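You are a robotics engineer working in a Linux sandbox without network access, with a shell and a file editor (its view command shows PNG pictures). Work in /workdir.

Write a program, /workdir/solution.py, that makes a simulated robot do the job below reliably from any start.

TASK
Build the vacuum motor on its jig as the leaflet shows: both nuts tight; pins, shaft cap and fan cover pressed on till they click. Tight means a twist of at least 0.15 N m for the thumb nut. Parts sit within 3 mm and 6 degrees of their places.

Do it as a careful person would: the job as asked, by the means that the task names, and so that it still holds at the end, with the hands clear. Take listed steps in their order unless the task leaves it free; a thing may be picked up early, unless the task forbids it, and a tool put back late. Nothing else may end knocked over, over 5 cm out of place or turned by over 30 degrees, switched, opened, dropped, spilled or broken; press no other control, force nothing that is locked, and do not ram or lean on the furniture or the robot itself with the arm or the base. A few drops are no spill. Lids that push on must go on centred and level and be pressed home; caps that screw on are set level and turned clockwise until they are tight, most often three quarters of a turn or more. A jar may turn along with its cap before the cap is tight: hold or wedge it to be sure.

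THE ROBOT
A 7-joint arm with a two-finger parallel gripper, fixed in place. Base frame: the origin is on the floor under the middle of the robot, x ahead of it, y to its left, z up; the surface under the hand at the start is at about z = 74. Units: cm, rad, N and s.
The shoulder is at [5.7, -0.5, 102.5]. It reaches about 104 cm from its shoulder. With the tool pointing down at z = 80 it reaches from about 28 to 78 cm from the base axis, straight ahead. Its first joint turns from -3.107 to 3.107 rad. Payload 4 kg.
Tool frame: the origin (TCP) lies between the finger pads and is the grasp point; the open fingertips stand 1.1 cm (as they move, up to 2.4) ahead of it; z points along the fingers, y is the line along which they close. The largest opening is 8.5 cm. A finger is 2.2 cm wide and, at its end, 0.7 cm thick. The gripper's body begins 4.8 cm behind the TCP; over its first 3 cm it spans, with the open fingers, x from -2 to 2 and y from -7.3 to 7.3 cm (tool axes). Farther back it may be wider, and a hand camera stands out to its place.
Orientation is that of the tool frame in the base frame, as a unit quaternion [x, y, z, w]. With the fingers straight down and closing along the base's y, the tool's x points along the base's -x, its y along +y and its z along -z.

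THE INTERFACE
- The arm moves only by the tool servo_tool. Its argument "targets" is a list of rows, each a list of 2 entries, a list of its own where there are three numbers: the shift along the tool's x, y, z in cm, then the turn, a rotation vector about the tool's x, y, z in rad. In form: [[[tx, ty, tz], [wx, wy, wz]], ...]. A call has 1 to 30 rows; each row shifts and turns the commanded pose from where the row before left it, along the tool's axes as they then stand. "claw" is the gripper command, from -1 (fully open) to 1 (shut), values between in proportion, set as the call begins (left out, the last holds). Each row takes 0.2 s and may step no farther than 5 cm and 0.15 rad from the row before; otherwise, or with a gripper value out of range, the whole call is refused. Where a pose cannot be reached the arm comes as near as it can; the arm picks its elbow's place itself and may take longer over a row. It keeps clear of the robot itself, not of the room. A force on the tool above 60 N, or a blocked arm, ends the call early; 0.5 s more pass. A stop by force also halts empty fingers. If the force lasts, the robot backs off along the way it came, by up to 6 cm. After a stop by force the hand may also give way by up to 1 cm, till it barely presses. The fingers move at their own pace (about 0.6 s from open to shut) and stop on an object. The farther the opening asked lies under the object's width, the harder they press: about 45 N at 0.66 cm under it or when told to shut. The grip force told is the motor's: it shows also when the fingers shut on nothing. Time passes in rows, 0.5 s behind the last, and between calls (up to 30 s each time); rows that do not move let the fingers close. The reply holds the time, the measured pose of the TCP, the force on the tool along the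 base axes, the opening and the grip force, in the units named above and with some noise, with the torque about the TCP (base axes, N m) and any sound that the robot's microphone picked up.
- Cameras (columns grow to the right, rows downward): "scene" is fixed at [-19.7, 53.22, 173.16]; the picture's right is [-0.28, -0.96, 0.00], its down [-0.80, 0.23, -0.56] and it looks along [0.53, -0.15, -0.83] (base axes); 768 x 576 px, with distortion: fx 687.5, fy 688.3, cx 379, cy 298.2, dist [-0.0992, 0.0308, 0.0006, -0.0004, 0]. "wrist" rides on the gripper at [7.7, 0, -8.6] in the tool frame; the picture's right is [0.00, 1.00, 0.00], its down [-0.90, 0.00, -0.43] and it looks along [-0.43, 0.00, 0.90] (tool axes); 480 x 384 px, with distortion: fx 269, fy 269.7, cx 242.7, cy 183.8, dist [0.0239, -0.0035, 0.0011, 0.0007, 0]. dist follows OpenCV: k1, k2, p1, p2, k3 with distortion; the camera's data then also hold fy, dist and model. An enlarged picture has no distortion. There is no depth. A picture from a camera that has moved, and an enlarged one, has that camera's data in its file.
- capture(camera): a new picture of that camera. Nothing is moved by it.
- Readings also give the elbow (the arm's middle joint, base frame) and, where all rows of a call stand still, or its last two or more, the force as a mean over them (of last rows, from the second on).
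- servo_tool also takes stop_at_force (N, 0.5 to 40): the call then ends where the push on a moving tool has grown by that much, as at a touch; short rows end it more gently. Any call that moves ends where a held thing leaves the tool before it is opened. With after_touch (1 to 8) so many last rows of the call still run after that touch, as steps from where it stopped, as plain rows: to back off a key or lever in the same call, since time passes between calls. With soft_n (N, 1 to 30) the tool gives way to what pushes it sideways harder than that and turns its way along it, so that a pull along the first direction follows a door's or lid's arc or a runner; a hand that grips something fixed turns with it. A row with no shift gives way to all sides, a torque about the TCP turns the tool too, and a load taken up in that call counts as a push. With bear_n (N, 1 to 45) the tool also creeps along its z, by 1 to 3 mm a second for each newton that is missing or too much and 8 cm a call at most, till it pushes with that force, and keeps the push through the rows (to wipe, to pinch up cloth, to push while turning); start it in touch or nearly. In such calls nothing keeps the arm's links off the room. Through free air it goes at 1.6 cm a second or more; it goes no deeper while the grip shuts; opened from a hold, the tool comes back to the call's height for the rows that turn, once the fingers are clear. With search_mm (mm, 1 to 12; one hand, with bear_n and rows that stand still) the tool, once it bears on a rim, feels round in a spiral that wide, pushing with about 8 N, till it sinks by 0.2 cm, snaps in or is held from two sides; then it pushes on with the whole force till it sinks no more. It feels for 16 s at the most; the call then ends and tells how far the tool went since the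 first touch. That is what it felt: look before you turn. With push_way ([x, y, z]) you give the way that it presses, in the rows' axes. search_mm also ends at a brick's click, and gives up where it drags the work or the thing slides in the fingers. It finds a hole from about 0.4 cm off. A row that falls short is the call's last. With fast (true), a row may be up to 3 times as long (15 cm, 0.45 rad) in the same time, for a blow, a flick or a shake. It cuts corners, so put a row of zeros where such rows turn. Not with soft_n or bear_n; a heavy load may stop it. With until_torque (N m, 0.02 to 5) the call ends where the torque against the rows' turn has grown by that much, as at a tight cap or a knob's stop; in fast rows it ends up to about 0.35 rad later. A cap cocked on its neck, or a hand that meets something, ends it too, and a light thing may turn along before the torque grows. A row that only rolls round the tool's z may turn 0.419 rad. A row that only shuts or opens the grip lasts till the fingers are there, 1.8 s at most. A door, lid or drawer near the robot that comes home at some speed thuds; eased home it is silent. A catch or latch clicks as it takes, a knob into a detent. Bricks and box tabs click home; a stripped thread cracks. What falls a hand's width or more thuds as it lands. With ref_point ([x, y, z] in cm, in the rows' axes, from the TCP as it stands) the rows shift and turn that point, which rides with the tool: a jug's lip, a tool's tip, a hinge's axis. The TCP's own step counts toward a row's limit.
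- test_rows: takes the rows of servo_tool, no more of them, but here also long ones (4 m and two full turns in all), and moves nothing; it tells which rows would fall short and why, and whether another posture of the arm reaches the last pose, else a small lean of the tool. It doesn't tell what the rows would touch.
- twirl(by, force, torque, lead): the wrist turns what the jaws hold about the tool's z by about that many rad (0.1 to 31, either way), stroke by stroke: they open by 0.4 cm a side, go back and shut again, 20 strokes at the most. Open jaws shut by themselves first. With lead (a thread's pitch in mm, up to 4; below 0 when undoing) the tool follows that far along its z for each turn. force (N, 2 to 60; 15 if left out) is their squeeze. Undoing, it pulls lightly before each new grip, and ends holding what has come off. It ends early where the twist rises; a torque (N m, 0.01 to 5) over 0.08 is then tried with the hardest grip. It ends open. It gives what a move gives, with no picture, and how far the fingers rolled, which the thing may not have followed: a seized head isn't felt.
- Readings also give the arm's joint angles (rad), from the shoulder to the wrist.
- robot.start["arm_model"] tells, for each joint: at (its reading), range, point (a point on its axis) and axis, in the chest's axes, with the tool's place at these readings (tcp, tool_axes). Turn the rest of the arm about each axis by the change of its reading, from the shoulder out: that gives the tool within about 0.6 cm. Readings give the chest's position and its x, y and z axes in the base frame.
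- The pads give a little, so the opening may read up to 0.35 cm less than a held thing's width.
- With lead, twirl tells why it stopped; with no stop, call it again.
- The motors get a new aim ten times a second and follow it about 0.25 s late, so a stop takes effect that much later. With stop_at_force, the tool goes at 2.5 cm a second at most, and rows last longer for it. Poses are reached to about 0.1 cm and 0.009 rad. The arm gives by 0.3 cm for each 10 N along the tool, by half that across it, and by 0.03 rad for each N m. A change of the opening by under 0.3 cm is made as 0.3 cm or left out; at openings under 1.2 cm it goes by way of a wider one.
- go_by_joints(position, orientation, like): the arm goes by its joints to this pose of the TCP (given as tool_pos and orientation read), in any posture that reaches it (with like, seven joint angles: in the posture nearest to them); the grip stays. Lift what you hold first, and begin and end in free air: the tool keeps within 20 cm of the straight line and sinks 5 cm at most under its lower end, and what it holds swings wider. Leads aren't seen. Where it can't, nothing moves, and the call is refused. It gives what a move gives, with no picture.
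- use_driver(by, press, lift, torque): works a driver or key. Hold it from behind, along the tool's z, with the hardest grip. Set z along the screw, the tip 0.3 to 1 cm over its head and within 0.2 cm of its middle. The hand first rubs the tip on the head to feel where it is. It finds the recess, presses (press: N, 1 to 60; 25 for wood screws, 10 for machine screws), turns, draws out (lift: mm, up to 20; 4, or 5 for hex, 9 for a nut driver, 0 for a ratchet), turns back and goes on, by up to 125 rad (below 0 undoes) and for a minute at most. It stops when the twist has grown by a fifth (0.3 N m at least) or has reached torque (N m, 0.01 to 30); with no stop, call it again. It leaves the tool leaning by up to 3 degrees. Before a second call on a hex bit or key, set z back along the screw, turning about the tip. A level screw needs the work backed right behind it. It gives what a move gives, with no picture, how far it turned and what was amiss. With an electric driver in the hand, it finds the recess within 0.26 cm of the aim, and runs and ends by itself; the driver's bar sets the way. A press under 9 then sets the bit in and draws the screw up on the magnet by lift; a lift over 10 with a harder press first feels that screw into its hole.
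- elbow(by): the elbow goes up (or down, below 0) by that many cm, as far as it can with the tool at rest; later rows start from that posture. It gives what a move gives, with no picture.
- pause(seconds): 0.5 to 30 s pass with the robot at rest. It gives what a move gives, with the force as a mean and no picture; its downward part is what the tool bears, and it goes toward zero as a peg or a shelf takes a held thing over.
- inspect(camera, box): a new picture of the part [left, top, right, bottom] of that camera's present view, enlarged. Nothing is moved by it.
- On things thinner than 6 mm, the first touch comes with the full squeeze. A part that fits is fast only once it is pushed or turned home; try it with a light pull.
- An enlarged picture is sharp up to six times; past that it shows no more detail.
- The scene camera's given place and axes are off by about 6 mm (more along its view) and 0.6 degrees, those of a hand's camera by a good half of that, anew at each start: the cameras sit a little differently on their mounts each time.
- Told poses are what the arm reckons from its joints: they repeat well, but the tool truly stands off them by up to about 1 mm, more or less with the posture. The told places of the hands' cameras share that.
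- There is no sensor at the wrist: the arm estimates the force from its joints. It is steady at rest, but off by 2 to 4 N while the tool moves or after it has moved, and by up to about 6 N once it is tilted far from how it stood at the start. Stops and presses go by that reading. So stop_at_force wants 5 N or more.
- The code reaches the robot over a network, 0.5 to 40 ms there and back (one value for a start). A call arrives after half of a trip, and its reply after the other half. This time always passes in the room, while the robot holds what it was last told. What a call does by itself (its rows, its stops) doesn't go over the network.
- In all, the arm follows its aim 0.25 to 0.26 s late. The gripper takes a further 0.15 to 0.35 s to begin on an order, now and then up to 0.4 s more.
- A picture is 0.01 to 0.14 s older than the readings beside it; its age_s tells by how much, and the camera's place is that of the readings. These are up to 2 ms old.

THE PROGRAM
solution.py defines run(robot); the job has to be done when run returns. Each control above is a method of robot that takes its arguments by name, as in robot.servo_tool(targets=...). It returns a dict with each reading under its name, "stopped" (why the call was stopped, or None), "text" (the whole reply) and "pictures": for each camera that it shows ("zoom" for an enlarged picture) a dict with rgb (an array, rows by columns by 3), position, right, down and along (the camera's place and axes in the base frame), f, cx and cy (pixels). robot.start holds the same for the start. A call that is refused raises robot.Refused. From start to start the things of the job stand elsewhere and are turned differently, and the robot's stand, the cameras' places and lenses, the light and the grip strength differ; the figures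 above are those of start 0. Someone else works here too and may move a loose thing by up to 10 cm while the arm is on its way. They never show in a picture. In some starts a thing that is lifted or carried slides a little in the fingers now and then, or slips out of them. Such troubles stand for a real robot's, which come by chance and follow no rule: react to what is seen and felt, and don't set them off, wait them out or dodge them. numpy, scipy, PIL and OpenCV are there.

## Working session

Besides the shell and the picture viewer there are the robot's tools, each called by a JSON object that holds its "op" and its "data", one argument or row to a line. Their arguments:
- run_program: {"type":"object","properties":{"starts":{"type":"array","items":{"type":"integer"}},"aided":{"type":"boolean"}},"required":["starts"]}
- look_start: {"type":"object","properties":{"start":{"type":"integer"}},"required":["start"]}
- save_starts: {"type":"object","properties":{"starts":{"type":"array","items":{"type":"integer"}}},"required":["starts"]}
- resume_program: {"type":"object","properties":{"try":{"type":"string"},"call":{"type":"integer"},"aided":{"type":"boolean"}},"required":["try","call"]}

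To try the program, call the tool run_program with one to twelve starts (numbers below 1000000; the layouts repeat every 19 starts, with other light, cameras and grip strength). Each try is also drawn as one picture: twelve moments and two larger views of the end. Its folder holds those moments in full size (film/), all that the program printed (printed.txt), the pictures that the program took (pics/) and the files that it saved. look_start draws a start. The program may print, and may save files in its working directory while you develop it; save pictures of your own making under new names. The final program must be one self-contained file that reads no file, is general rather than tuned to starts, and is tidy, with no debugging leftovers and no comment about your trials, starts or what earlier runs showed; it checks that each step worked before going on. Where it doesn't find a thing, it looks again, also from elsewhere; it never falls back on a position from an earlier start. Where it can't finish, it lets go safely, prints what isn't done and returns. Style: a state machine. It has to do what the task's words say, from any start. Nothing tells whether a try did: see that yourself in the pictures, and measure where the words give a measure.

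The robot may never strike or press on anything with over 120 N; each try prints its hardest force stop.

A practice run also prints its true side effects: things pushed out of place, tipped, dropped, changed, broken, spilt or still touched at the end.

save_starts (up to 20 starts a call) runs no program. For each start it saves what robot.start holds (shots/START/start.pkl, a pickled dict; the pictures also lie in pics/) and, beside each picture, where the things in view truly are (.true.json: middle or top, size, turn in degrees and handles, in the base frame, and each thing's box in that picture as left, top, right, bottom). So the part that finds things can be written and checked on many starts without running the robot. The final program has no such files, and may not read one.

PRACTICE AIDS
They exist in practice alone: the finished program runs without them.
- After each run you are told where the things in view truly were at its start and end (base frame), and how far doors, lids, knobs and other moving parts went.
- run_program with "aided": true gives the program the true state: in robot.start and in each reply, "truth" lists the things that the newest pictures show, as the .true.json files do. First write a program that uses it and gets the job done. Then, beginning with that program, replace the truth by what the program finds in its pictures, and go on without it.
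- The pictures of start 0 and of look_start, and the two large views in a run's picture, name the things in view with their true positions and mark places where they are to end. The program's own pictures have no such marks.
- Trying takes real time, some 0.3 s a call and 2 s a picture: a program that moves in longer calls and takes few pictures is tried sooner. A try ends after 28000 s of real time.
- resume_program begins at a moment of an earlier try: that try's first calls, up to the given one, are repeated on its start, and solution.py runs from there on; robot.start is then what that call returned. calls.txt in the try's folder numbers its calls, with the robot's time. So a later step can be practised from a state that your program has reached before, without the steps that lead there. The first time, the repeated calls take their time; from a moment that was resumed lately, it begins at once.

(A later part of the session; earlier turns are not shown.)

```bash
cd /workdir; grep -B14 -A50 "^CHECKFAIL" runs/057_start127/log.txt | grep -v TEXT | cut -c1-200 | head -90; cat dev/look.py
```

```text
#681 go_by 0 {'like': [1.14, 1.01, 0.0, 1.17, 0.98, 1.79, -2.34]} t 1608.9 [48.0, 31.53, 96.97] F [-1.5, 0.3, -1.5] o 3.24 q [1.2, 1.0, 0.0, 1.2, 1.0, 1.8, -2.3]  
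#682 servo 4  t 1610.2 [48.01, 31.5, 87.96] F [-0.9, 0.4, -1.8] o 3.24 q   
#684 servo 30  t 1617.3 [45.75, 17.43, 96.07] F [-0.7, -0.8, -2.1] o 3.24 q   
#685 servo 16  t 1621.0 [57.32, 10.67, 87.95] F [0.5, -0.8, 1.9] o 3.24 q   
FIT f0686_271 sight work step [ 0.024 -0.001 -0.022  0.    -0.     0.003] borne 0.29 [ 0.099 -0.175 -0.022] yaw 0.2 tilt 0.0
FIT f0686_272 examine thumb nut step [ 0.046  0.115 -0.103  0.018 -0.023 -0.   ] borne 0.39 [54.506 22.153 85.692] yaw 28.9 tilt 1.7
FIT f0686_273 examine thumb nut step [-0.103 -0.081 -0.898 -0.009 -0.01  -0.001] borne 0.40 [54.346 21.934 85.597] yaw 28.9 tilt 0.6
FIT f0686_274 examine thumb nut step [-0.107 -0.056 -0.322  0.003 -0.005 -0.   ] borne 0.00 [54.339 21.967 86.873] yaw 28.9 tilt 0.3
FIT f0686_275 examine thumb nut step [ 0.049  0.137 -0.109  0.032 -0.033  0.006] borne 0.39 [54.518 22.187 85.687] yaw 29.3 tilt 2.7
FIT f0686_276 examine thumb nut step [-0.002 -0.006  0.004 -0.    -0.001 -0.   ] borne 0.40 [54.516 22.181 85.691] yaw 29.3 tilt 2.7
FIT f0686_277 examine thumb nut step [-0.078 -0.125 -0.93  -0.012 -0.017  0.021] borne 0.42 [54.377 21.887 85.566] yaw 30.2 tilt 1.1
FIT f0686_278 examine thumb nut step [ 0.106 -0.134 -0.105 -0.004 -0.001  0.   ] borne 0.38 [54.484 21.75  85.46 ] yaw 30.2 tilt 1.3
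FIT f0686_279 examine thumb nut step [-0.554  0.567 -1.119  0.008  0.008  0.117] borne 0.45 [53.881 22.594 86.076] yaw 35.7 tilt 0.7
FIT f0686_280 examine thumb nut step [-0.01  -0.011  0.    -0.004  0.003 -0.   ] borne 0.44 [53.868 22.58  86.077] yaw 35.6 tilt 0.8
CHECKFAIL the thumb nut sits askew h 0.28 aside 0.80 tilt 0.012 fast True felt inf tries 1
SAY second thumb nut: the thumb nut sits askew
STATE recover #686 [second thumb nut] thumb nut the thumb nut sits askew
#687 servo 3  t 1623.9 [57.27, 10.67, 91.95] F [-0.7, -2.1, 1.4] o 3.24 q   
STATE choose #687 [second thumb nut] thumb nut 
STATE locate #687 [second thumb nut] thumb nut 
#688 servo 5  t 1625.9 [57.25, 10.66, 107.21] F [-0.4, -1.3, 1.0] o 3.24 q   
#689 go_by 0 {'like': [-0.16, 0.76, -0.68, 1.31, 0.05, 1.34, 0.71]} t 1628.8 [52.75, 23.96, 95.66] F [-0.8, -2.6, 0.6] o 3.24 q [-0.1, 0.8, -0.7, 1.2, 0.0, 1.3, 0.8]  
#690 go_by 0 {'like': [0.44, 0.22, 0.0, 1.55, -0.0, 1.12, 0.0]} t 1631.6 [48.99, 20.3, 107.25] F [0.5, -0.6, -1.0] o 3.24 q [0.4, 0.2, -0.0, 1.5, 0.0, 1.1, -0.0]  
#691 servo 4  t 1632.9 [48.9, 20.28, 97.18] F [-1.4, 0.7, -1.7] o 3.24 q   
FIT f0692_281 recognise thumb nut step [ 0.52  -0.644 -0.002  0.     0.    -0.001] borne 0.82 [54.388 21.936 86.075] yaw 35.6 tilt 0.8
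STATE plan #692 [second thumb nut] thumb nut 
PLAN thumb nut -> second thumb nut cost 0.46 w 2.14 tilts 1 0 [54.4 21.9 86.9] [54.4 22.  85.8] cpu 0.2
STATE grasp #692 [second thumb nut] thumb nut 
#693 servo 1 {'claw': 0.26} t 1633.9 [48.91, 20.29, 97.22] F [-1.2, 0.7, -1.7] o 3.24 q   
#694 servo 3  t 1635.2 [54.37, 21.97, 93.59] F [-2.3, -0.2, -0.7] o 3.24 q   
FIT f0695_282 take thumb nut step [ 0.198  0.07  -0.002  0.    -0.    -0.003] borne 0.71 [54.585 22.006 86.073] yaw 35.4 tilt 0.8
#696 servo 2 {'stop_at_force': 15} t 1637.0 [54.57, 22.0, 91.05] F [-0.9, -1.2, 0.2] o 3.24 q   
#697 servo 4 {'stop_at_force': 12} t 1638.3 [54.54, 22.02, 89.56] F [-1.0, -1.0, 1.4] o 3.24 q   
#698 servo 1 {'claw': 1.0} t 1639.6 [54.7, 22.02, 89.72] F [0.8, -2.6, 2.1] o 0.0 q   
#699 servo 1 {'claw': 0.26} t 1640.7 [54.6, 21.99, 89.59] F [0.1, 0.0, 0.4] o 3.2 q   
SAY second thumb nut: the fingers did not get the thumb nut
STATE recover #699 [second thumb nut] thumb nut the fingers did not get the thumb nut
#700 servo 3  t 1641.8 [54.61, 22.0, 93.6] F [0.0, -0.3, -0.9] o 3.2 q   
STATE choose #700 [second thumb nut] thumb nut 
STATE locate #700 [second thumb nut] thumb nut 
#701 servo 3  t 1643.2 [49.65, 19.76, 97.22] F [0.6, -1.1, 0.6] o 3.2 q   
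FIT f0702_283 recognise thumb nut step [-0.169 -0.081 -0.004  0.    -0.    -0.   ] borne 0.81 [54.407 21.951 86.069] yaw 35.4 tilt 0.8
STATE plan #702 [second thumb nut] thumb nut 
PLAN thumb nut -> second thumb nut cost 1.31 w 2.14 tilts 1 0 [54.4 21.9 86.9] [54.4 22.  85.8] cpu 1.2
STATE grasp #702 [second thumb nut] thumb nut 
#703 servo 1 {'claw': 0.26} t 1645.3 [49.67, 19.78, 97.17] F [0.2, -1.3, 0.1] o 3.2 q   
#704 servo 7  t 1647.3 [54.48, 21.92, 93.51] F [0.4, -1.4, -0.8] o 3.2 q   
FIT f0705_284 take thumb nut step [ 0.191 -0.016 -0.002 -0.    -0.    -0.001] borne 0.71 [54.598 21.935 86.068] yaw 35.3 tilt 0.8
#706 servo 2 {'stop_at_force': 15} t 1649.0 [54.62, 21.87, 91.08] F [-0.5, -1.1, 0.0] o 3.2 q   
#707 servo 5 {'stop_at_force': 12} t 1650.5 [54.65, 21.89, 89.52] F [0.5, -3.4, 1.4] o 3.2 q   
#708 servo 1 {'claw': 1.0} t 1651.7 [54.7, 21.91, 89.71] F [0.6, -2.6, 3.8] o 0.0 q   
#709 servo 1 {'claw': 0.26} t 1652.8 [54.64, 21.93, 89.54] F [0.1, -2.3, -0.2] o 3.2 q   
SAY second thumb nut: the fingers did not get the thumb nut
STATE recover #709 [second thumb nut] thumb nut the fingers did not get the thumb nut
#710 servo 3  t 1653.9 [54.62, 21.87, 93.54] F [-0.3, 0.8, -3.2] o 3.2 q   
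STATE choose #710 [second thumb nut] thumb nut 
STATE locate #710 [second thumb nut] thumb nut 
#711 servo 6  t 1656.0 [49.66, 19.68, 97.15] F [-0.1, -2.5, 1.0] o 3.2 q   
FIT f0712_285 recognise thumb nut step [-0.192 -0.015 -0.004 -0.    -0.    -0.   ] borne 0.82 [54.416 21.977 86.064] yaw 35.3 tilt 0.8
STATE plan #712 [second thumb nut] thumb nut 
PLAN thumb nut -> second thumb nut cost 2.14 w 2.14 tilts 1 0 [54.4 22.  86.9] [54.4 22.  85.8] cpu 11.9
STATE grasp #712 [second thumb nut] thumb nut 
#713 servo 1 {'claw': 0.26} t 1668.7 [49.67, 19.69, 97.14] F [0.2, -2.3, 0.8] o 3.2 q   
#714 servo 7  t 1670.6 [54.48, 21.9, 93.51] F [-0.4, -0.5, -0.1] o 3.2 q   
FIT f0715_286 take thumb nut step [ 0.093  0.145 -0.002  0.    -0.    -0.   ] borne 0.76 [54.509 22.122 86.062] yaw 35.3 tilt 0.8
from dbg import *
import glob
# look.py run start scale fitnumber... : overlays of fit results drawn after enlarging -> /tmp/v/f.png
def big(p,things,k=2,others=()):
    im=cv2.resize(np.ascontiguousarray((255*(p.rgb[...,::-1]/255.)**.75).astype(np.uint8)),None,fx=k,fy=k,interpolation=cv2.INTER_CUBIC)
    for t in things:
        E=shown_edges(t,p,others)
        for u in (p.project(carry(t.pose,E[:,:3]))+.5)*k-.5: cv2.circle(im,(int(round(u[0]*8)),int(round(u[1]*8))),8,(255,0,255),-1,cv2.LINE_AA,3)
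    return im
if __name__=='__main__':
    ims=[]
    for n in sys.argv[4:]:
        f=glob.glob('../runs/%s_start%s/fits/f%s*.pkl'%(sys.argv[1],sys.argv[2],n)); f.sort()
        th,ps,sp,ot,ab,r=pickle.load(open(f[0],'rb')); ims+=[big(p,[Thing(th.kind,r[0])],float(sys.argv[3]),[o for o in ot if o is not th]) for p in ps]
    w=max(1,int(1600/ims[0].shape[1])); w=min(w,len(ims)); ims=[cv2.resize(i,ims[0].shape[1::-1]) for i in ims]; ims+=[ims[0]*0]*(-len(ims)%w)
    cv2.imwrite('/tmp/v/f.png',np.vstack([np.hstack(ims[k:k+w]) for k in range(0,len(ims),w)]))
```

```bash
cd /workdir; sed -n '/^def fit(/,/^def traced/p' dev/m4_vision.py; grep -n "def coloured_fit" -A25 dev/m*.py | cut -d- -f2- | cut -c1-140; sed -n '/    def outlooks/,/    def [a-z_]*(self/p' dev/m8_bench.py
```

```text
def fit(thing, pictures, spread, others=(), about=None):
    """Fits the thing to the pictures. Gives its pose and the share of its edges that the pictures bear out.

    spread tells how far it may be off: shifts along and turns round the axes of the pose about, which is the
    thing's middle with the base's axes unless it is given.
    """
    spread = np.maximum(spread, 1e-4)
    about = pose(thing.middle) if about is None else about

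    def views_at(place):
        views = [(picture, shown_edges(Thing(thing.kind, place), picture, screens)) for picture in pictures]
        return [view for view in views if len(view[1]) >= 12]

    def place_of(step):
        return about @ nudge(step) @ inverse(about) @ thing.pose

    screens = [other for other in others if other is not thing]
    views = views_at(thing.pose)
    if not views:
        return thing.pose, 0.0
    step = seek(thing, views, spread, about)
    views = views_at(place_of(step))
    for reach in (0.2, 0.15, 0.12, 0.09, 0.07, 0.06):
        matrix, pull = np.diag(spread ** -2.0), -step / spread ** 2
        for picture, edges in views:
            points, offsets, slopes, clear = misfits(picture, place_of(step), edges, reach)
            slopes = slopes @ about[:3, :3]
            rows = np.hstack([slopes, np.cross(carry(inverse(about), points) - step[:3], slopes)])
            noise = 0.05 + 1.0 / picture.scale(thing.middle)
            weighted = rows.T * trust(picture, thing.middle, offsets, clear, reach) / noise ** 2
            matrix, pull = matrix + weighted @ rows, pull + weighted @ offsets
        step = step + np.linalg.solve(matrix, pull)
    return place_of(step), support(place_of(step), views)


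def support(place, views):
    """The share of the edges in the views that lie on clear edges of the pictures."""
    shares = []
    for picture, edges in views:
        points = carry(place, edges[:, :3])
        normals = picture.normals(points, edges[:, 3:] @ place[:3, :3].T)
        shares.append(picture.agreement(picture.project(points), normals, 0.025 * picture.scale(points.mean(0))))
    shares = np.concatenate(shares + [[0.0]])
    return float(shares.sum() / max(len(shares), 40))


def traced(thing, picture, others):
dev/m5_finder.py:178:def coloured_fit(thing, pictures, spread, others):
179-    """As fit; but where a vivid thing's colour doesn't show beside its edges, they are those of something else."""
180-    place, borne = fit(thing, pictures, spread, others)
181-    shares = [[0.0]]
182-    for picture in pictures if thing.kind in VIVID else ():
183-        layer = cv2.dilate(tint_of(thing.kind, picture), np.ones((1 + int(0.5 * picture.scale(thing.middle)),) * 2))
184-        points = carry(place, shown_edges(Thing(thing.kind, place), picture, others)[:, :3])
185-        shares.append(picture.read(layer, picture.project(points)) > 0.4)
186-    return place, borne if thing.kind not in VIVID or np.concatenate(shares).mean() > 0.55 else 0.0
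187-
188-
189-def spots_for(kind, pictures, point, reach, pace, others, floor):
190-    """The places round the point where the middle of a thing might be: its colour shows, and something bears it."""
191-    span = np.arange(-reach, reach + pace, pace)
192-    spots = point + np.stack(np.meshgrid(span, span, span[point[2] + span > floor + 0.3]), -1).reshape(-1, 3)
193-    shown = 0
194-    for picture in pictures:
195-        layer = cv2.dilate(tint_of(kind, picture), np.ones((1 + int(1.8 * kind.radius * picture.scale(point)),) * 2))
196-        shown = shown + (picture.read(layer, picture.project(spots)) > 0.4)
197-    spots = spots[shown >= min(len(pictures), 2)]
198-    room = np.min([spots[:, 2] - floor] + [other.distance(spots) for other in others
199-                                           if other.distance(point) < 1.8 * reach + kind.radius], axis=0)
200-    return spots[(room < 0.8 * kind.radius + pace) & (room > (0.25 if kind.radius < 3 else -1.0))]
201-
202-
203-def hunt(kind, pictures, point, reach, others, floor):
    def outlooks(self, thing):
        """The close views that can be had of the thing: a cost, the way from it to the camera and the tool's pose."""
        arm, bearing, found = self.arm, heading(thing.middle - SHOULDER), []
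        points, distance = carry(thing.pose, thinned(thing.kind.edges, 40)[:, :3]), 19 + 1.1 * thing.kind.radius
        for swing in (0.0, -0.7, 0.7, -1.4, 1.4, -2.1, 2.1):
            for slant in (-0.3, 0.0, 0.25, 0.5, 0.75, 1.0):
                for back in (0, 7, 15):
                    tool = arm.view_pose(thing.middle, distance + back, bearing + swing, slant)
                    if self.can_look_from(tool):
                        eye = (tool @ arm.mount)[:3, 3]
                        cost = 0.12 * abs(swing) + back / 20 + 0.5 * max(0.6 - joints_for(tool)[5], 0)
                        found.append((cost, in_sight(points, eye, self.things(but=thing) + [thing]).mean(), eye, tool))
                        break
        if not found:
            raise Trouble(f"the camera can't get to the {thing.kind.name}")
        most = max(shown for _, shown, _, _ in found) + 0.01
        return [(cost + 2 * (1 - shown / most), unit(eye - thing.middle), tool) for cost, shown, eye, tool in found]

    # ------------------------------------------------------------ looking over the whole bench

    def sweep(self, offset=0.0):
```

```bash
cd /workdir; ls; ls dev; wc -l dev/m*.py
```

```text
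dev
pics
runs
shots
solution.py
start0
__pycache__
_e.py
_t.py
_t2.py
benches
build.py
cal2.py
calib0.py
col.py
col2.py
dbg.py
delta0.npy
dry.py
dry2.py
ed.py
fake.py
final_047.py
final_049.py
final_051.py
leaf.py
lg.sh
look.py
m1_geometry.py
m2_shapes.py
m3_parts.py
m4_vision.py
m5_finder.py
m6_hand.py
m7_arm.py
m8_bench.py
m9_plan.py
ma_build.py
mb_job.py
meas.py
meas2.py
meas3.py
meas4.py
mkb.py
mont.py
old_m9.py
old_ma.py
old_vision.py
pp.py
py
sm.py
sv.py
t1.py
tf.py
tf2.py
th.py
tl.py
top.py
tp.py
tp2.py
tp3.py
use.sh
util.py
x0.py
x1.py
   101 dev/m1_geometry.py
   101 dev/m2_shapes.py
   219 dev/m3_parts.py
   248 dev/m4_vision.py
   238 dev/m5_finder.py
   141 dev/m6_hand.py
   145 dev/m7_arm.py
   252 dev/m8_bench.py
   267 dev/m9_plan.py
   292 dev/ma_build.py
   429 dev/mb_job.py
    37 dev/meas.py
    61 dev/meas2.py
    24 dev/meas3.py
    20 dev/meas4.py
     7 dev/mkb.py
    12 dev/mont.py
  2594 total
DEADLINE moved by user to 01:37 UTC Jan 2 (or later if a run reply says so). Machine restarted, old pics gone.
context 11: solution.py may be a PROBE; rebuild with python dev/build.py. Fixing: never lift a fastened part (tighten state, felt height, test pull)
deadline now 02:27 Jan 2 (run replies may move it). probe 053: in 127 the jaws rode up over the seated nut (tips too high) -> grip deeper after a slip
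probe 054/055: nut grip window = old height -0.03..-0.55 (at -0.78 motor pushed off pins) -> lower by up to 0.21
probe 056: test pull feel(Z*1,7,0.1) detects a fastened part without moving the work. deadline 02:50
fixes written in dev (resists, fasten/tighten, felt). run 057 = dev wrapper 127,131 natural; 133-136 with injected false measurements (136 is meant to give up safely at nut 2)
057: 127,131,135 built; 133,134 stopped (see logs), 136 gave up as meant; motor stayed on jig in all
```

```bash
cd /workdir/dev; cat mb_job.py
```

```text
from ma_build import *


# ---------------------------------------------------------------- the leaflet's steps

class Step:
    """One part to build in. place is its pose on the end frame; entry, caught, release and way are those of its Target.

    finish: what makes it fast: "press", "click" (pressed till it clicks) or "screw".
    """

    def __init__(self, name, kind, place, entry, caught, release=0.0, way=Z, finish=None):
        self.name, self.kind, self.place, self.way, self.finish = name, kind, place, way, finish
        self.entry, self.caught, self.release = entry, caught, release


HALF_TURN = spin(Z, np.pi)
STEPS = [
    Step("end frame", FRAME, shift(), 1.2, 0.7),
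    Step("lower bearing", BEARING, shift(z=0.9), 0.7, 1.0, 0.68, finish="press"),
    Step("stator", STATOR, shift(z=4.35), 6.6, 5.5),
    Step("rotor", ROTOR, shift(z=0.5), 8.5, 1.6),
    Step("first brush holder", HOLDER, shift(*PIN_HOLE, 2.36), 4.2, 1.5, way=X),
    Step("second brush holder", HOLDER, HALF_TURN @ shift(*PIN_HOLE, 2.36), 4.2, 1.5, way=X),
    Step("first lock pin", PIN, shift(*PIN_HOLE, 2.66), 1.5, 1.0, 0.55, finish="click"),
    Step("second lock pin", PIN, shift(*-PIN_HOLE, 2.66), 1.5, 1.0, 0.55, finish="click"),
    Step("fan bracket", BRACKET, shift(z=8.2), 4.6, 1.5),
    Step("upper bearing", BEARING, shift(z=10.5), 3.9, 3.5, 0.72, finish="press"),
    Step("first thumb nut", NUT, shift(*ROD, 10.29), 1.4, 0.9, 0.2, finish="screw"),
    Step("second thumb nut", NUT, shift(*-ROD, 10.29), 1.4, 0.9, 0.2, finish="screw"),
    Step("spacer", SPACER, shift(z=11.3), 3.1, 2.65),
    Step("impeller", IMPELLER, shift(z=12.3), 2.1, 1.5),
    Step("collar", COLLAR, shift(z=12.5), 1.9, 1.6, 1.55),
    Step("shaft cap", CAP, shift(z=13.42), 1.0, 0.65, 0.45, finish="click"),
    Step("fan cover", COVER, shift(z=9.93), 4.6, 0.85, 0.35, finish="click"),
    Step("inlet seal", SEAL, shift(z=14.38), 1.1, 1.1, 0.75, finish="press"),
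]
MOST_SETBACKS, MOST_MOVES, MOST_TRIES, MOST_SEARCHES = 10, 26, 4, 30


class BadHold(Trouble):
    """The part can't be put in as it sits in the fingers."""


class Job:
    """The state machine. Each state is a method that does its part and returns the next state; where something
    goes wrong, it raises Trouble, which leads to the state recover."""

    def __init__(self, robot):
        self.robot, self.arm = robot, Arm(robot)
        self.bench = Bench(self.arm)
        self.worker = Worker(self.arm, self.bench)
        self.todo = list(STEPS)
        self.in_the_way = []
        self.part = self.move = self.lost = self.trouble = None
        self.setbacks = self.moves = self.searches = self.tries = self.set_downs = self.clicks = 0
        self.surveyed, self.fast, self.felt = False, False, np.inf

    def run(self, state):
        while state:
            try:
                state = state()
            except (Trouble, self.robot.Refused, ArithmeticError, LookupError, ValueError, cv2.error) as trouble:
                print(f"{self.todo[0].name}: {trouble}")
                self.trouble, self.setbacks = trouble, self.setbacks + 1
                state = self.recover if self.setbacks < MOST_SETBACKS + 3 else None
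        print("Not done: " + ", ".join(step.name for step in self.todo) if self.todo else "The motor is built.")

    # ------------------------------------------------------------ what the states go by

    @property
    def base(self):
        """The things on which the present move puts its part."""
        if self.move.target.step:
            return self.bench.built or [self.bench.jig]
        return [self.bench.stand]

    def place_of(self, step):
        frame = self.bench.built[0].pose if self.bench.built else self.bench.jig.pose @ shift(z=PLATE_TOP)
        return frame @ step.place

    def target_for(self, part):
        """Where the part goes next: into the work, or first to where it stands the right way up."""
        kind, up = part.kind, part.pose[2, 2]
        if up > 0.8:
            step = next(step for step in self.todo if step.kind is kind)
            goals = [(self.place_of(step) @ own_turn, 0.0) for own_turn in turns_of(kind.period)]
            return Target(goals, GRIPS[kind][:1], step.way, step.entry, step.release, step.caught, step)
        if up > -0.5 and kind in (ROTOR, PIN):
            return self.socket(kind)
        return self.righting(part)

    def righting(self, part):
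        """The target of turning the part upright, or as far toward that as one move can."""
        bench, up = self.bench, part.pose[2, 2]
        tipping = np.cross(Z, part.pose[:3, 2] if up > -0.95 else SHOULDER - part.middle)
        own_turn = spin(Z, np.pi / 2 - heading(tipping @ part.pose[:3, :3]))
        rest = (UPRIGHT if up > -0.2 else LEANING if up > -0.75 else LYING) @ own_turn
        for gap in (0.0,) if part.kind is CAP and up > -0.2 else (0.0, 0.5, 1.0):
            target = on_the_mat(bench, part, rest, gap)
            move = Planner(bench, part, []).best(target)
            if move and move.cost < 3.6:
                break
        return target

    def socket(self, kind):
        """The target of standing the rotor or a pin in the stand, so that it can be taken from above."""
        if kind is ROTOR:
            seats, entry, release = [(*SOCKET, 0.42)], 2.8, 0.0
        else:
            seats, entry, release = [(*at, 1.65) for at in PIN_RESTS], 1.5, 0.8
        seats = [self.bench.stand.pose @ shift(*seat) for seat in seats]
        others = [other for other in self.bench.loose if other is not self.part]
        goals = [(seat @ own_turn, 0.0) for seat in seats for own_turn in turns_of(0.0)
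                 if gap_between(Thing(kind, seat), others, 0.2) >= 0.2]
        return Target(goals, GRIPS[kind][1:2], Z, entry, release, 1.0)

    def hinders(self, part):
        """Whether the part lies where the work will be, or would be hard to take once the work has grown."""
        bench, fixtures = self.bench, [thing for thing in self.bench.things() if thing not in self.bench.loose]
        work = [Thing(step.kind, self.place_of(step)) for step in STEPS]
        before = work[:max(k for k, step in enumerate(STEPS) if step.kind is part.kind)]
        if not before:
            return False
        if gap_between(part, work, 1.5) < 1.5:
            return True
        return Planner(bench, part, fixtures + before).hardship() >= Planner(bench, part, fixtures).hardship() + 0.6

    def next_move(self, planner, target):
        """The part's move to the target, or to a free place if it is in the way or goes on more easily from there."""
        move = None if self.part in self.in_the_way else planner.best(target)
        if move is None or move.cost > (1.8 if target.step else 3.0 if target.entry else 4.0):
            halt, onward = planner.halt(target)
            if self.part in self.in_the_way or onward + 1.2 < (move.cost if move else np.inf):
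                return halt
        return move

    def blocker(self, target):
        """The loose part that most likely keeps the present one from getting to the target."""
        bench, part = self.bench, self.part
        spots = np.array([part.middle] + [goal[:3, 3] for goal, _ in target.goals[:1]])
        near = sorted((other for other in bench.loose if other not in self.in_the_way + [part]),
                      key=lambda other: other.distance(spots).min())[:4]
        stuck = Planner(bench, part, bench.things(but=part)).stuck()
        for gone in [[other] for other in near] + [near[:2], near] if near else ():
            planner = Planner(bench, part, [thing for thing in bench.things(but=part) if thing not in gone])
            if not planner.stuck() and (stuck or planner.best(target) or np.isfinite(planner.halt(target, spots=1)[1])):
                return gone[0]
        if part in self.in_the_way:
            self.in_the_way.remove(part)
        elif self.setbacks > 1:
            bench.ghosts.append(part)
            self.lose(part)
        raise Trouble(f"there is no way to move the {part.kind.name}")

    def on_its_seat(self, part):
        """Whether the part stands where the present step presses or turns it on."""
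        step = self.todo[0]
        upright = part.kind is step.kind and part.pose[2, 2] > 0.8
        return step.finish and upright and apart(part.pose, self.place_of(step)) < step.entry

    def lose(self, part):
        """Gives up the part's place. It is looked for round there, unless that was a mere guess after a loss."""
        if self.lost is None or part not in self.bench.tumbled:
            self.lost = part
        self.bench.lose(part)
        return self.search

    # ------------------------------------------------------------ the states

    def survey(self):
        """Finds the fixtures and the parts, and measures the camera against the jig."""
        bench, pictures = self.bench, []
        for offset in (0.0, 0.23):
            overview = self.arm.overview()
            if bench.leaflet is None:
                bench.find_leaflet(overview)
            bench.map_table(pictures + [overview])
            pictures += bench.sweep(offset)
            if not bench.find_fixtures(pictures):
                continue
            if self.arm.mounts is not None:
                bench.calibrate(pictures)
            bench.find_missing(pictures)
            if bench.leaflet and not bench.missing:
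                break
        if not bench.find_fixtures(pictures):
            raise Trouble("the jig and its stand don't show")
        bench.map_table(pictures)
        self.in_the_way, self.surveyed = [part for part in bench.loose if self.hinders(part)], True
        return self.choose

    def choose(self):
        """Settles which part is handled next."""
        bench, self.move = self.bench, None
        if not self.todo:
            return None
        self.in_the_way = [part for part in self.in_the_way if part in bench.loose]
        place = self.place_of(self.todo[0])
        parts = self.in_the_way[-1:] or [part for part in bench.loose if part.kind is self.todo[0].kind]
        if not parts:
            return self.search
        self.part = self.part if self.part in parts else min(parts, key=lambda part: apart(part.pose, place))
        return self.locate

    def locate(self):
        self.bench.merits.pop(self.part, None)
        if not self.worker.locate(self.part):
            self.bench.ghosts.append(self.part)
            return self.lose(self.part)
        self.lost = None
        return self.plan

    def search(self):
        """Looks for a part that has gone: round where it was last, from several sides, then all over the bench."""
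        bench, known, self.searches = self.bench, list(self.bench.loose), self.searches + 1
        if self.searches > MOST_SEARCHES:
            return self.give_up
        kind = self.lost.kind if self.lost else self.todo[0].kind
        count = bench.missing.count(kind)
        for _ in bench.comb(kind, self.lost and self.lost.middle, 0.16 * (self.setbacks % 3)):
            if bench.missing.count(kind) < count:
                found = [part for part in bench.loose if part not in known]
                self.in_the_way += [part for part in found if not bench.built and self.hinders(part)]
                return self.choose
        bench.ghosts.clear()
        self.lost = self.lost if kind is self.todo[0].kind else None
        raise Trouble(f"the {kind.name} doesn't show anywhere")

    def plan(self):
        """Plans the part's next move: straight on, by way of a handier place, or after a neighbour has made room."""
        part, self.moves = self.part, self.moves + 1
        if self.moves > MOST_MOVES + 3 * len(self.bench.loose) * (not self.bench.built):
            return self.give_up
        target = self.target_for(part)
        move = self.next_move(Planner(self.bench, part, self.bench.things(but=part)), target)
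        if move is None:
            self.in_the_way.append(self.blocker(target))
            return self.choose
        self.move, self.set_downs = move, 0
        return self.grasp

    def grasp(self):
        """Takes the part. One that stands on its seat is lifted only if it comes off easily, else fastened on."""
        part, move, step = self.part, self.move, self.todo[0]
        self.worker.take(part, move.grasp)
        if self.on_its_seat(part) and self.worker.resists():
            self.move = Move(part, move.grasp, self.target_for(part), self.place_of(step), 0.0)
            self.worker.let_go(move.grasp)
            self.fast = step.finish == "click"
            return self.fasten
        self.tries, self.fast, self.clicks = 0, False, self.arm.clicks
        height, aside, _ = offsets(part.pose, move.goal, move.target.way)
        if move.target.step and aside < 0.3 and -0.5 < height < move.target.entry - 0.3:
            return self.insert
        self.worker.lift()
        return self.carry

    def carry(self):
        """Takes the part over its goal, and looks there at both."""
        arm, bench, worker = self.arm, self.bench, self.worker
        for _ in range(3):
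            move = self.move
            bench.travel(worker.hover(move.target, move.goal))
            borne, slid = worker.look_in_hand(self.part)
            if borne < LIKELY:
                raise BadHold(f"the {self.part.kind.name} doesn't show as it was taken")
            if not slid:
                break
            held = Grasp(move.grasp.grip, inverse(self.part.pose) @ arm.pose, 0.0)
            other = Planner(bench, self.part, bench.things(but=self.part)).best(move.target, held)
            if other is None:
                raise BadHold(f"the {self.part.kind.name} has slid too far in the fingers")
            move.grasp, move.goal = held, other.goal
        near = worker.tool_for(move.target, move.goal, move.target.entry + 2.0)
        if apart(arm.pose, near) > 1.0:
            bench.travel(near)
        if move.target.entry:
            move.sighted, _ = worker.sight(self.base, [arm.picture(Assembly(self.base).skin)])
        return self.insert

    def insert(self):
        move = self.move
        if not self.worker.insert(move.target, move.sighted @ move.goal):
            raise Trouble(f"the {self.part.kind.name} doesn't go in" if move.target.entry else "the place isn't free")
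        return self.release

    def release(self):
        step = self.move.target.step
        if step and step.finish == "screw":
            return self.tighten
        self.worker.let_go(self.move.grasp)
        if self.move.target.entry:
            return self.check
        self.part.pose, gap = shift(z=-self.move.target.gap) @ self.move.goal, self.move.target.gap
        if gap or min(abs(rest[2, 2] - self.part.pose[2, 2]) for rest in (UPRIGHT, self.part.kind.rests[0])) > 0.02:
            self.bench.tumbled.add(self.part)
        if self.part in self.in_the_way:
            self.in_the_way.remove(self.part)
        return self.choose

    def check(self):
        """Looks at how the part sits, and goes on, fastens it, or takes it up again. Once it is fast, the height at
        which the fingertips felt it counts as much as the pictures do."""
        part, move, step = self.part, self.move, self.move.target.step
        motion, place = self.worker.examine(part, move.goal, move.target, self.base)
        if place is None:
            self.setbacks += 1
            return self.lose(part)
        part.pose = inverse(motion) @ place
        if not step:
            part.pose = shift(z=max(move.goal[2, 3] - place[2, 3], 0.0)) @ place
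            return self.plan
        height, aside, tilt = offsets(part.pose @ pose(part.kind.middle), move.goal @ pose(part.kind.middle), step.way)
        self.follow(motion)
        if self.fast and (step.finish != "press" or self.tries > 2) and min(height, self.felt) < 0.2 and aside < 0.6:
            return self.accept
        unfinished = bool(step.finish) and self.tries < MOST_TRIES and (not self.fast or height > 0.2 or tilt > 0.09)
        if aside > 0.3 + 0.05 * height * unfinished or tilt > (0.16 if unfinished else 0.09):
            raise Trouble(f"the {part.kind.name} sits askew")
        if unfinished and (step.finish != "screw" or height < step.caught):
            return self.fasten
        if height > (0.28 if self.fast or not step.finish else 0.15) or (step.finish == "screw" and not self.fast):
            raise Trouble(f"the {part.kind.name} isn't home")
        return self.accept

    def follow(self, motion):
        """Takes over how far the work has shifted and turned within its play on the jig."""
        if self.bench.built:
            motion = shift(*motion[:2, 3]) @ spin(Z, heading(motion[:3, 0]))
            for thing in self.bench.built + [self.part]:
                thing.pose = motion @ thing.pose
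            self.move.goal = motion @ self.move.goal

    def fasten(self):
        if self.todo[0].finish != "screw":
            return self.press
        self.move.sighted = np.eye(4)
        self.worker.stand_over(self.move.goal)
        return self.tighten

    def tighten(self):
        self.tries, self.felt = self.tries + 1, np.inf
        self.fast = self.worker.screw(self.move.sighted @ self.move.goal, self.tries > 1)
        self.arm.rise(5.0)
        return self.check

    def press(self):
        clicks, self.tries = self.todo[0].finish == "click", self.tries + 1
        seated, self.felt = self.worker.press(self.part, self.move.goal, clicks, self.tries > 1)
        self.fast = seated or (clicks and (self.fast or self.arm.clicks > self.clicks))
        return self.check

    def accept(self):
        bench, part, step = self.bench, self.part, self.todo.pop(0)
        off = inverse(self.move.goal) @ part.pose
        part.pose = self.move.goal @ (UPRIGHT if bench.built else shift(*off[:2, 3]) @ spin(Z, heading(off[:3, 0])))
        bench.loose.remove(part)
        bench.built.append(part)
        bench.shunned.clear()
        self.setbacks = self.moves = self.searches = 0
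        print(f"{step.name}: done")
        return self.choose

    def recover(self):
        """Gets the hand clear after a setback, and settles where to go on from."""
        arm, move, part = self.arm, self.move, self.part
        if move and not isinstance(self.trouble, Dropped):
            self.bench.shunned.append(arm.pose)
        if arm.held:
            height, aside, _ = offsets(part.pose, move.goal, move.target.way)
            if aside < 1.5 and height < move.target.entry + 1.0:
                back = move.goal[:3, :3] @ move.target.way * (move.target.entry + 1.5 - height)
                arm.move(pose(back) @ arm.aim, within=1.0, pace=1.0)
            again = move.target.entry and self.setbacks % 3 and self.setbacks < MOST_SETBACKS
            return self.carry if again and not isinstance(self.trouble, BadHold) else self.put_down
        if isinstance(self.trouble, Dropped):
            self.worker.shed(move.grasp)
        arm.rise(4.0)
        if self.setbacks >= MOST_SETBACKS or isinstance(self.trouble, Ruined):
            return self.give_up
        if not self.surveyed:
            return self.survey
        return self.retrace if isinstance(self.trouble, Dropped) else self.choose

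    def retrace(self):
        """Looks for a part that has slipped out: at its goal or where it came from if it was over either."""
        part, move = self.part, self.move
        self.bench.ghosts.clear()
        if move.target.entry and offsets(part.pose, move.goal, move.target.way)[1] < 2.5:
            return self.check
        if np.linalg.norm((part.pose - move.origin)[:2, 3]) > 2.5:
            return self.lose(part)
        part.pose = move.origin
        self.bench.tumbled.add(part)
        return self.locate

    def put_down(self):
        """Sets the held part down where it can be taken afresh; where no such place can be reached, straight down."""
        bench, part = self.bench, self.part
        held = Grasp(self.move.grasp.grip, inverse(part.pose) @ self.arm.pose, 0.0)
        targets = ([self.socket(part.kind)] if part.kind in (ROTOR, PIN) else []) + [
            on_the_mat(bench, part, rest @ own_turn) for rest in (UPRIGHT, LYING)
            if part.kind.rests_as(rest)
            for own_turn in (turns_of(0.0, np.pi / 6) if abs(rest[2, 2]) < 0.5 else [UPRIGHT])]
        others = bench.things(but=part)
        moves = [move for target in targets if (move := Planner(bench, part, others).best(target, held))]
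        self.set_downs += 1
        if moves and self.set_downs < 3:
            move = self.move = min(moves, key=lambda move: move.cost)
            bench.travel(self.worker.tool_for(move.target, move.goal, move.target.entry + 3.0))
            self.worker.insert(move.target, move.goal)
            place = move.goal
        else:
            self.arm.feel(-Z * (self.arm.pose[2, 3] - bench.floor), 8)
            place = part.pose
        self.worker.let_go(held)
        part.pose = place
        bench.tumbled.add(part)
        return self.give_up if self.setbacks >= MOST_SETBACKS else self.choose

    def give_up(self):
        self.arm.rise(6.0)
        return None


def run(robot):
    job = Job(robot)
    job.run(job.survey)
```

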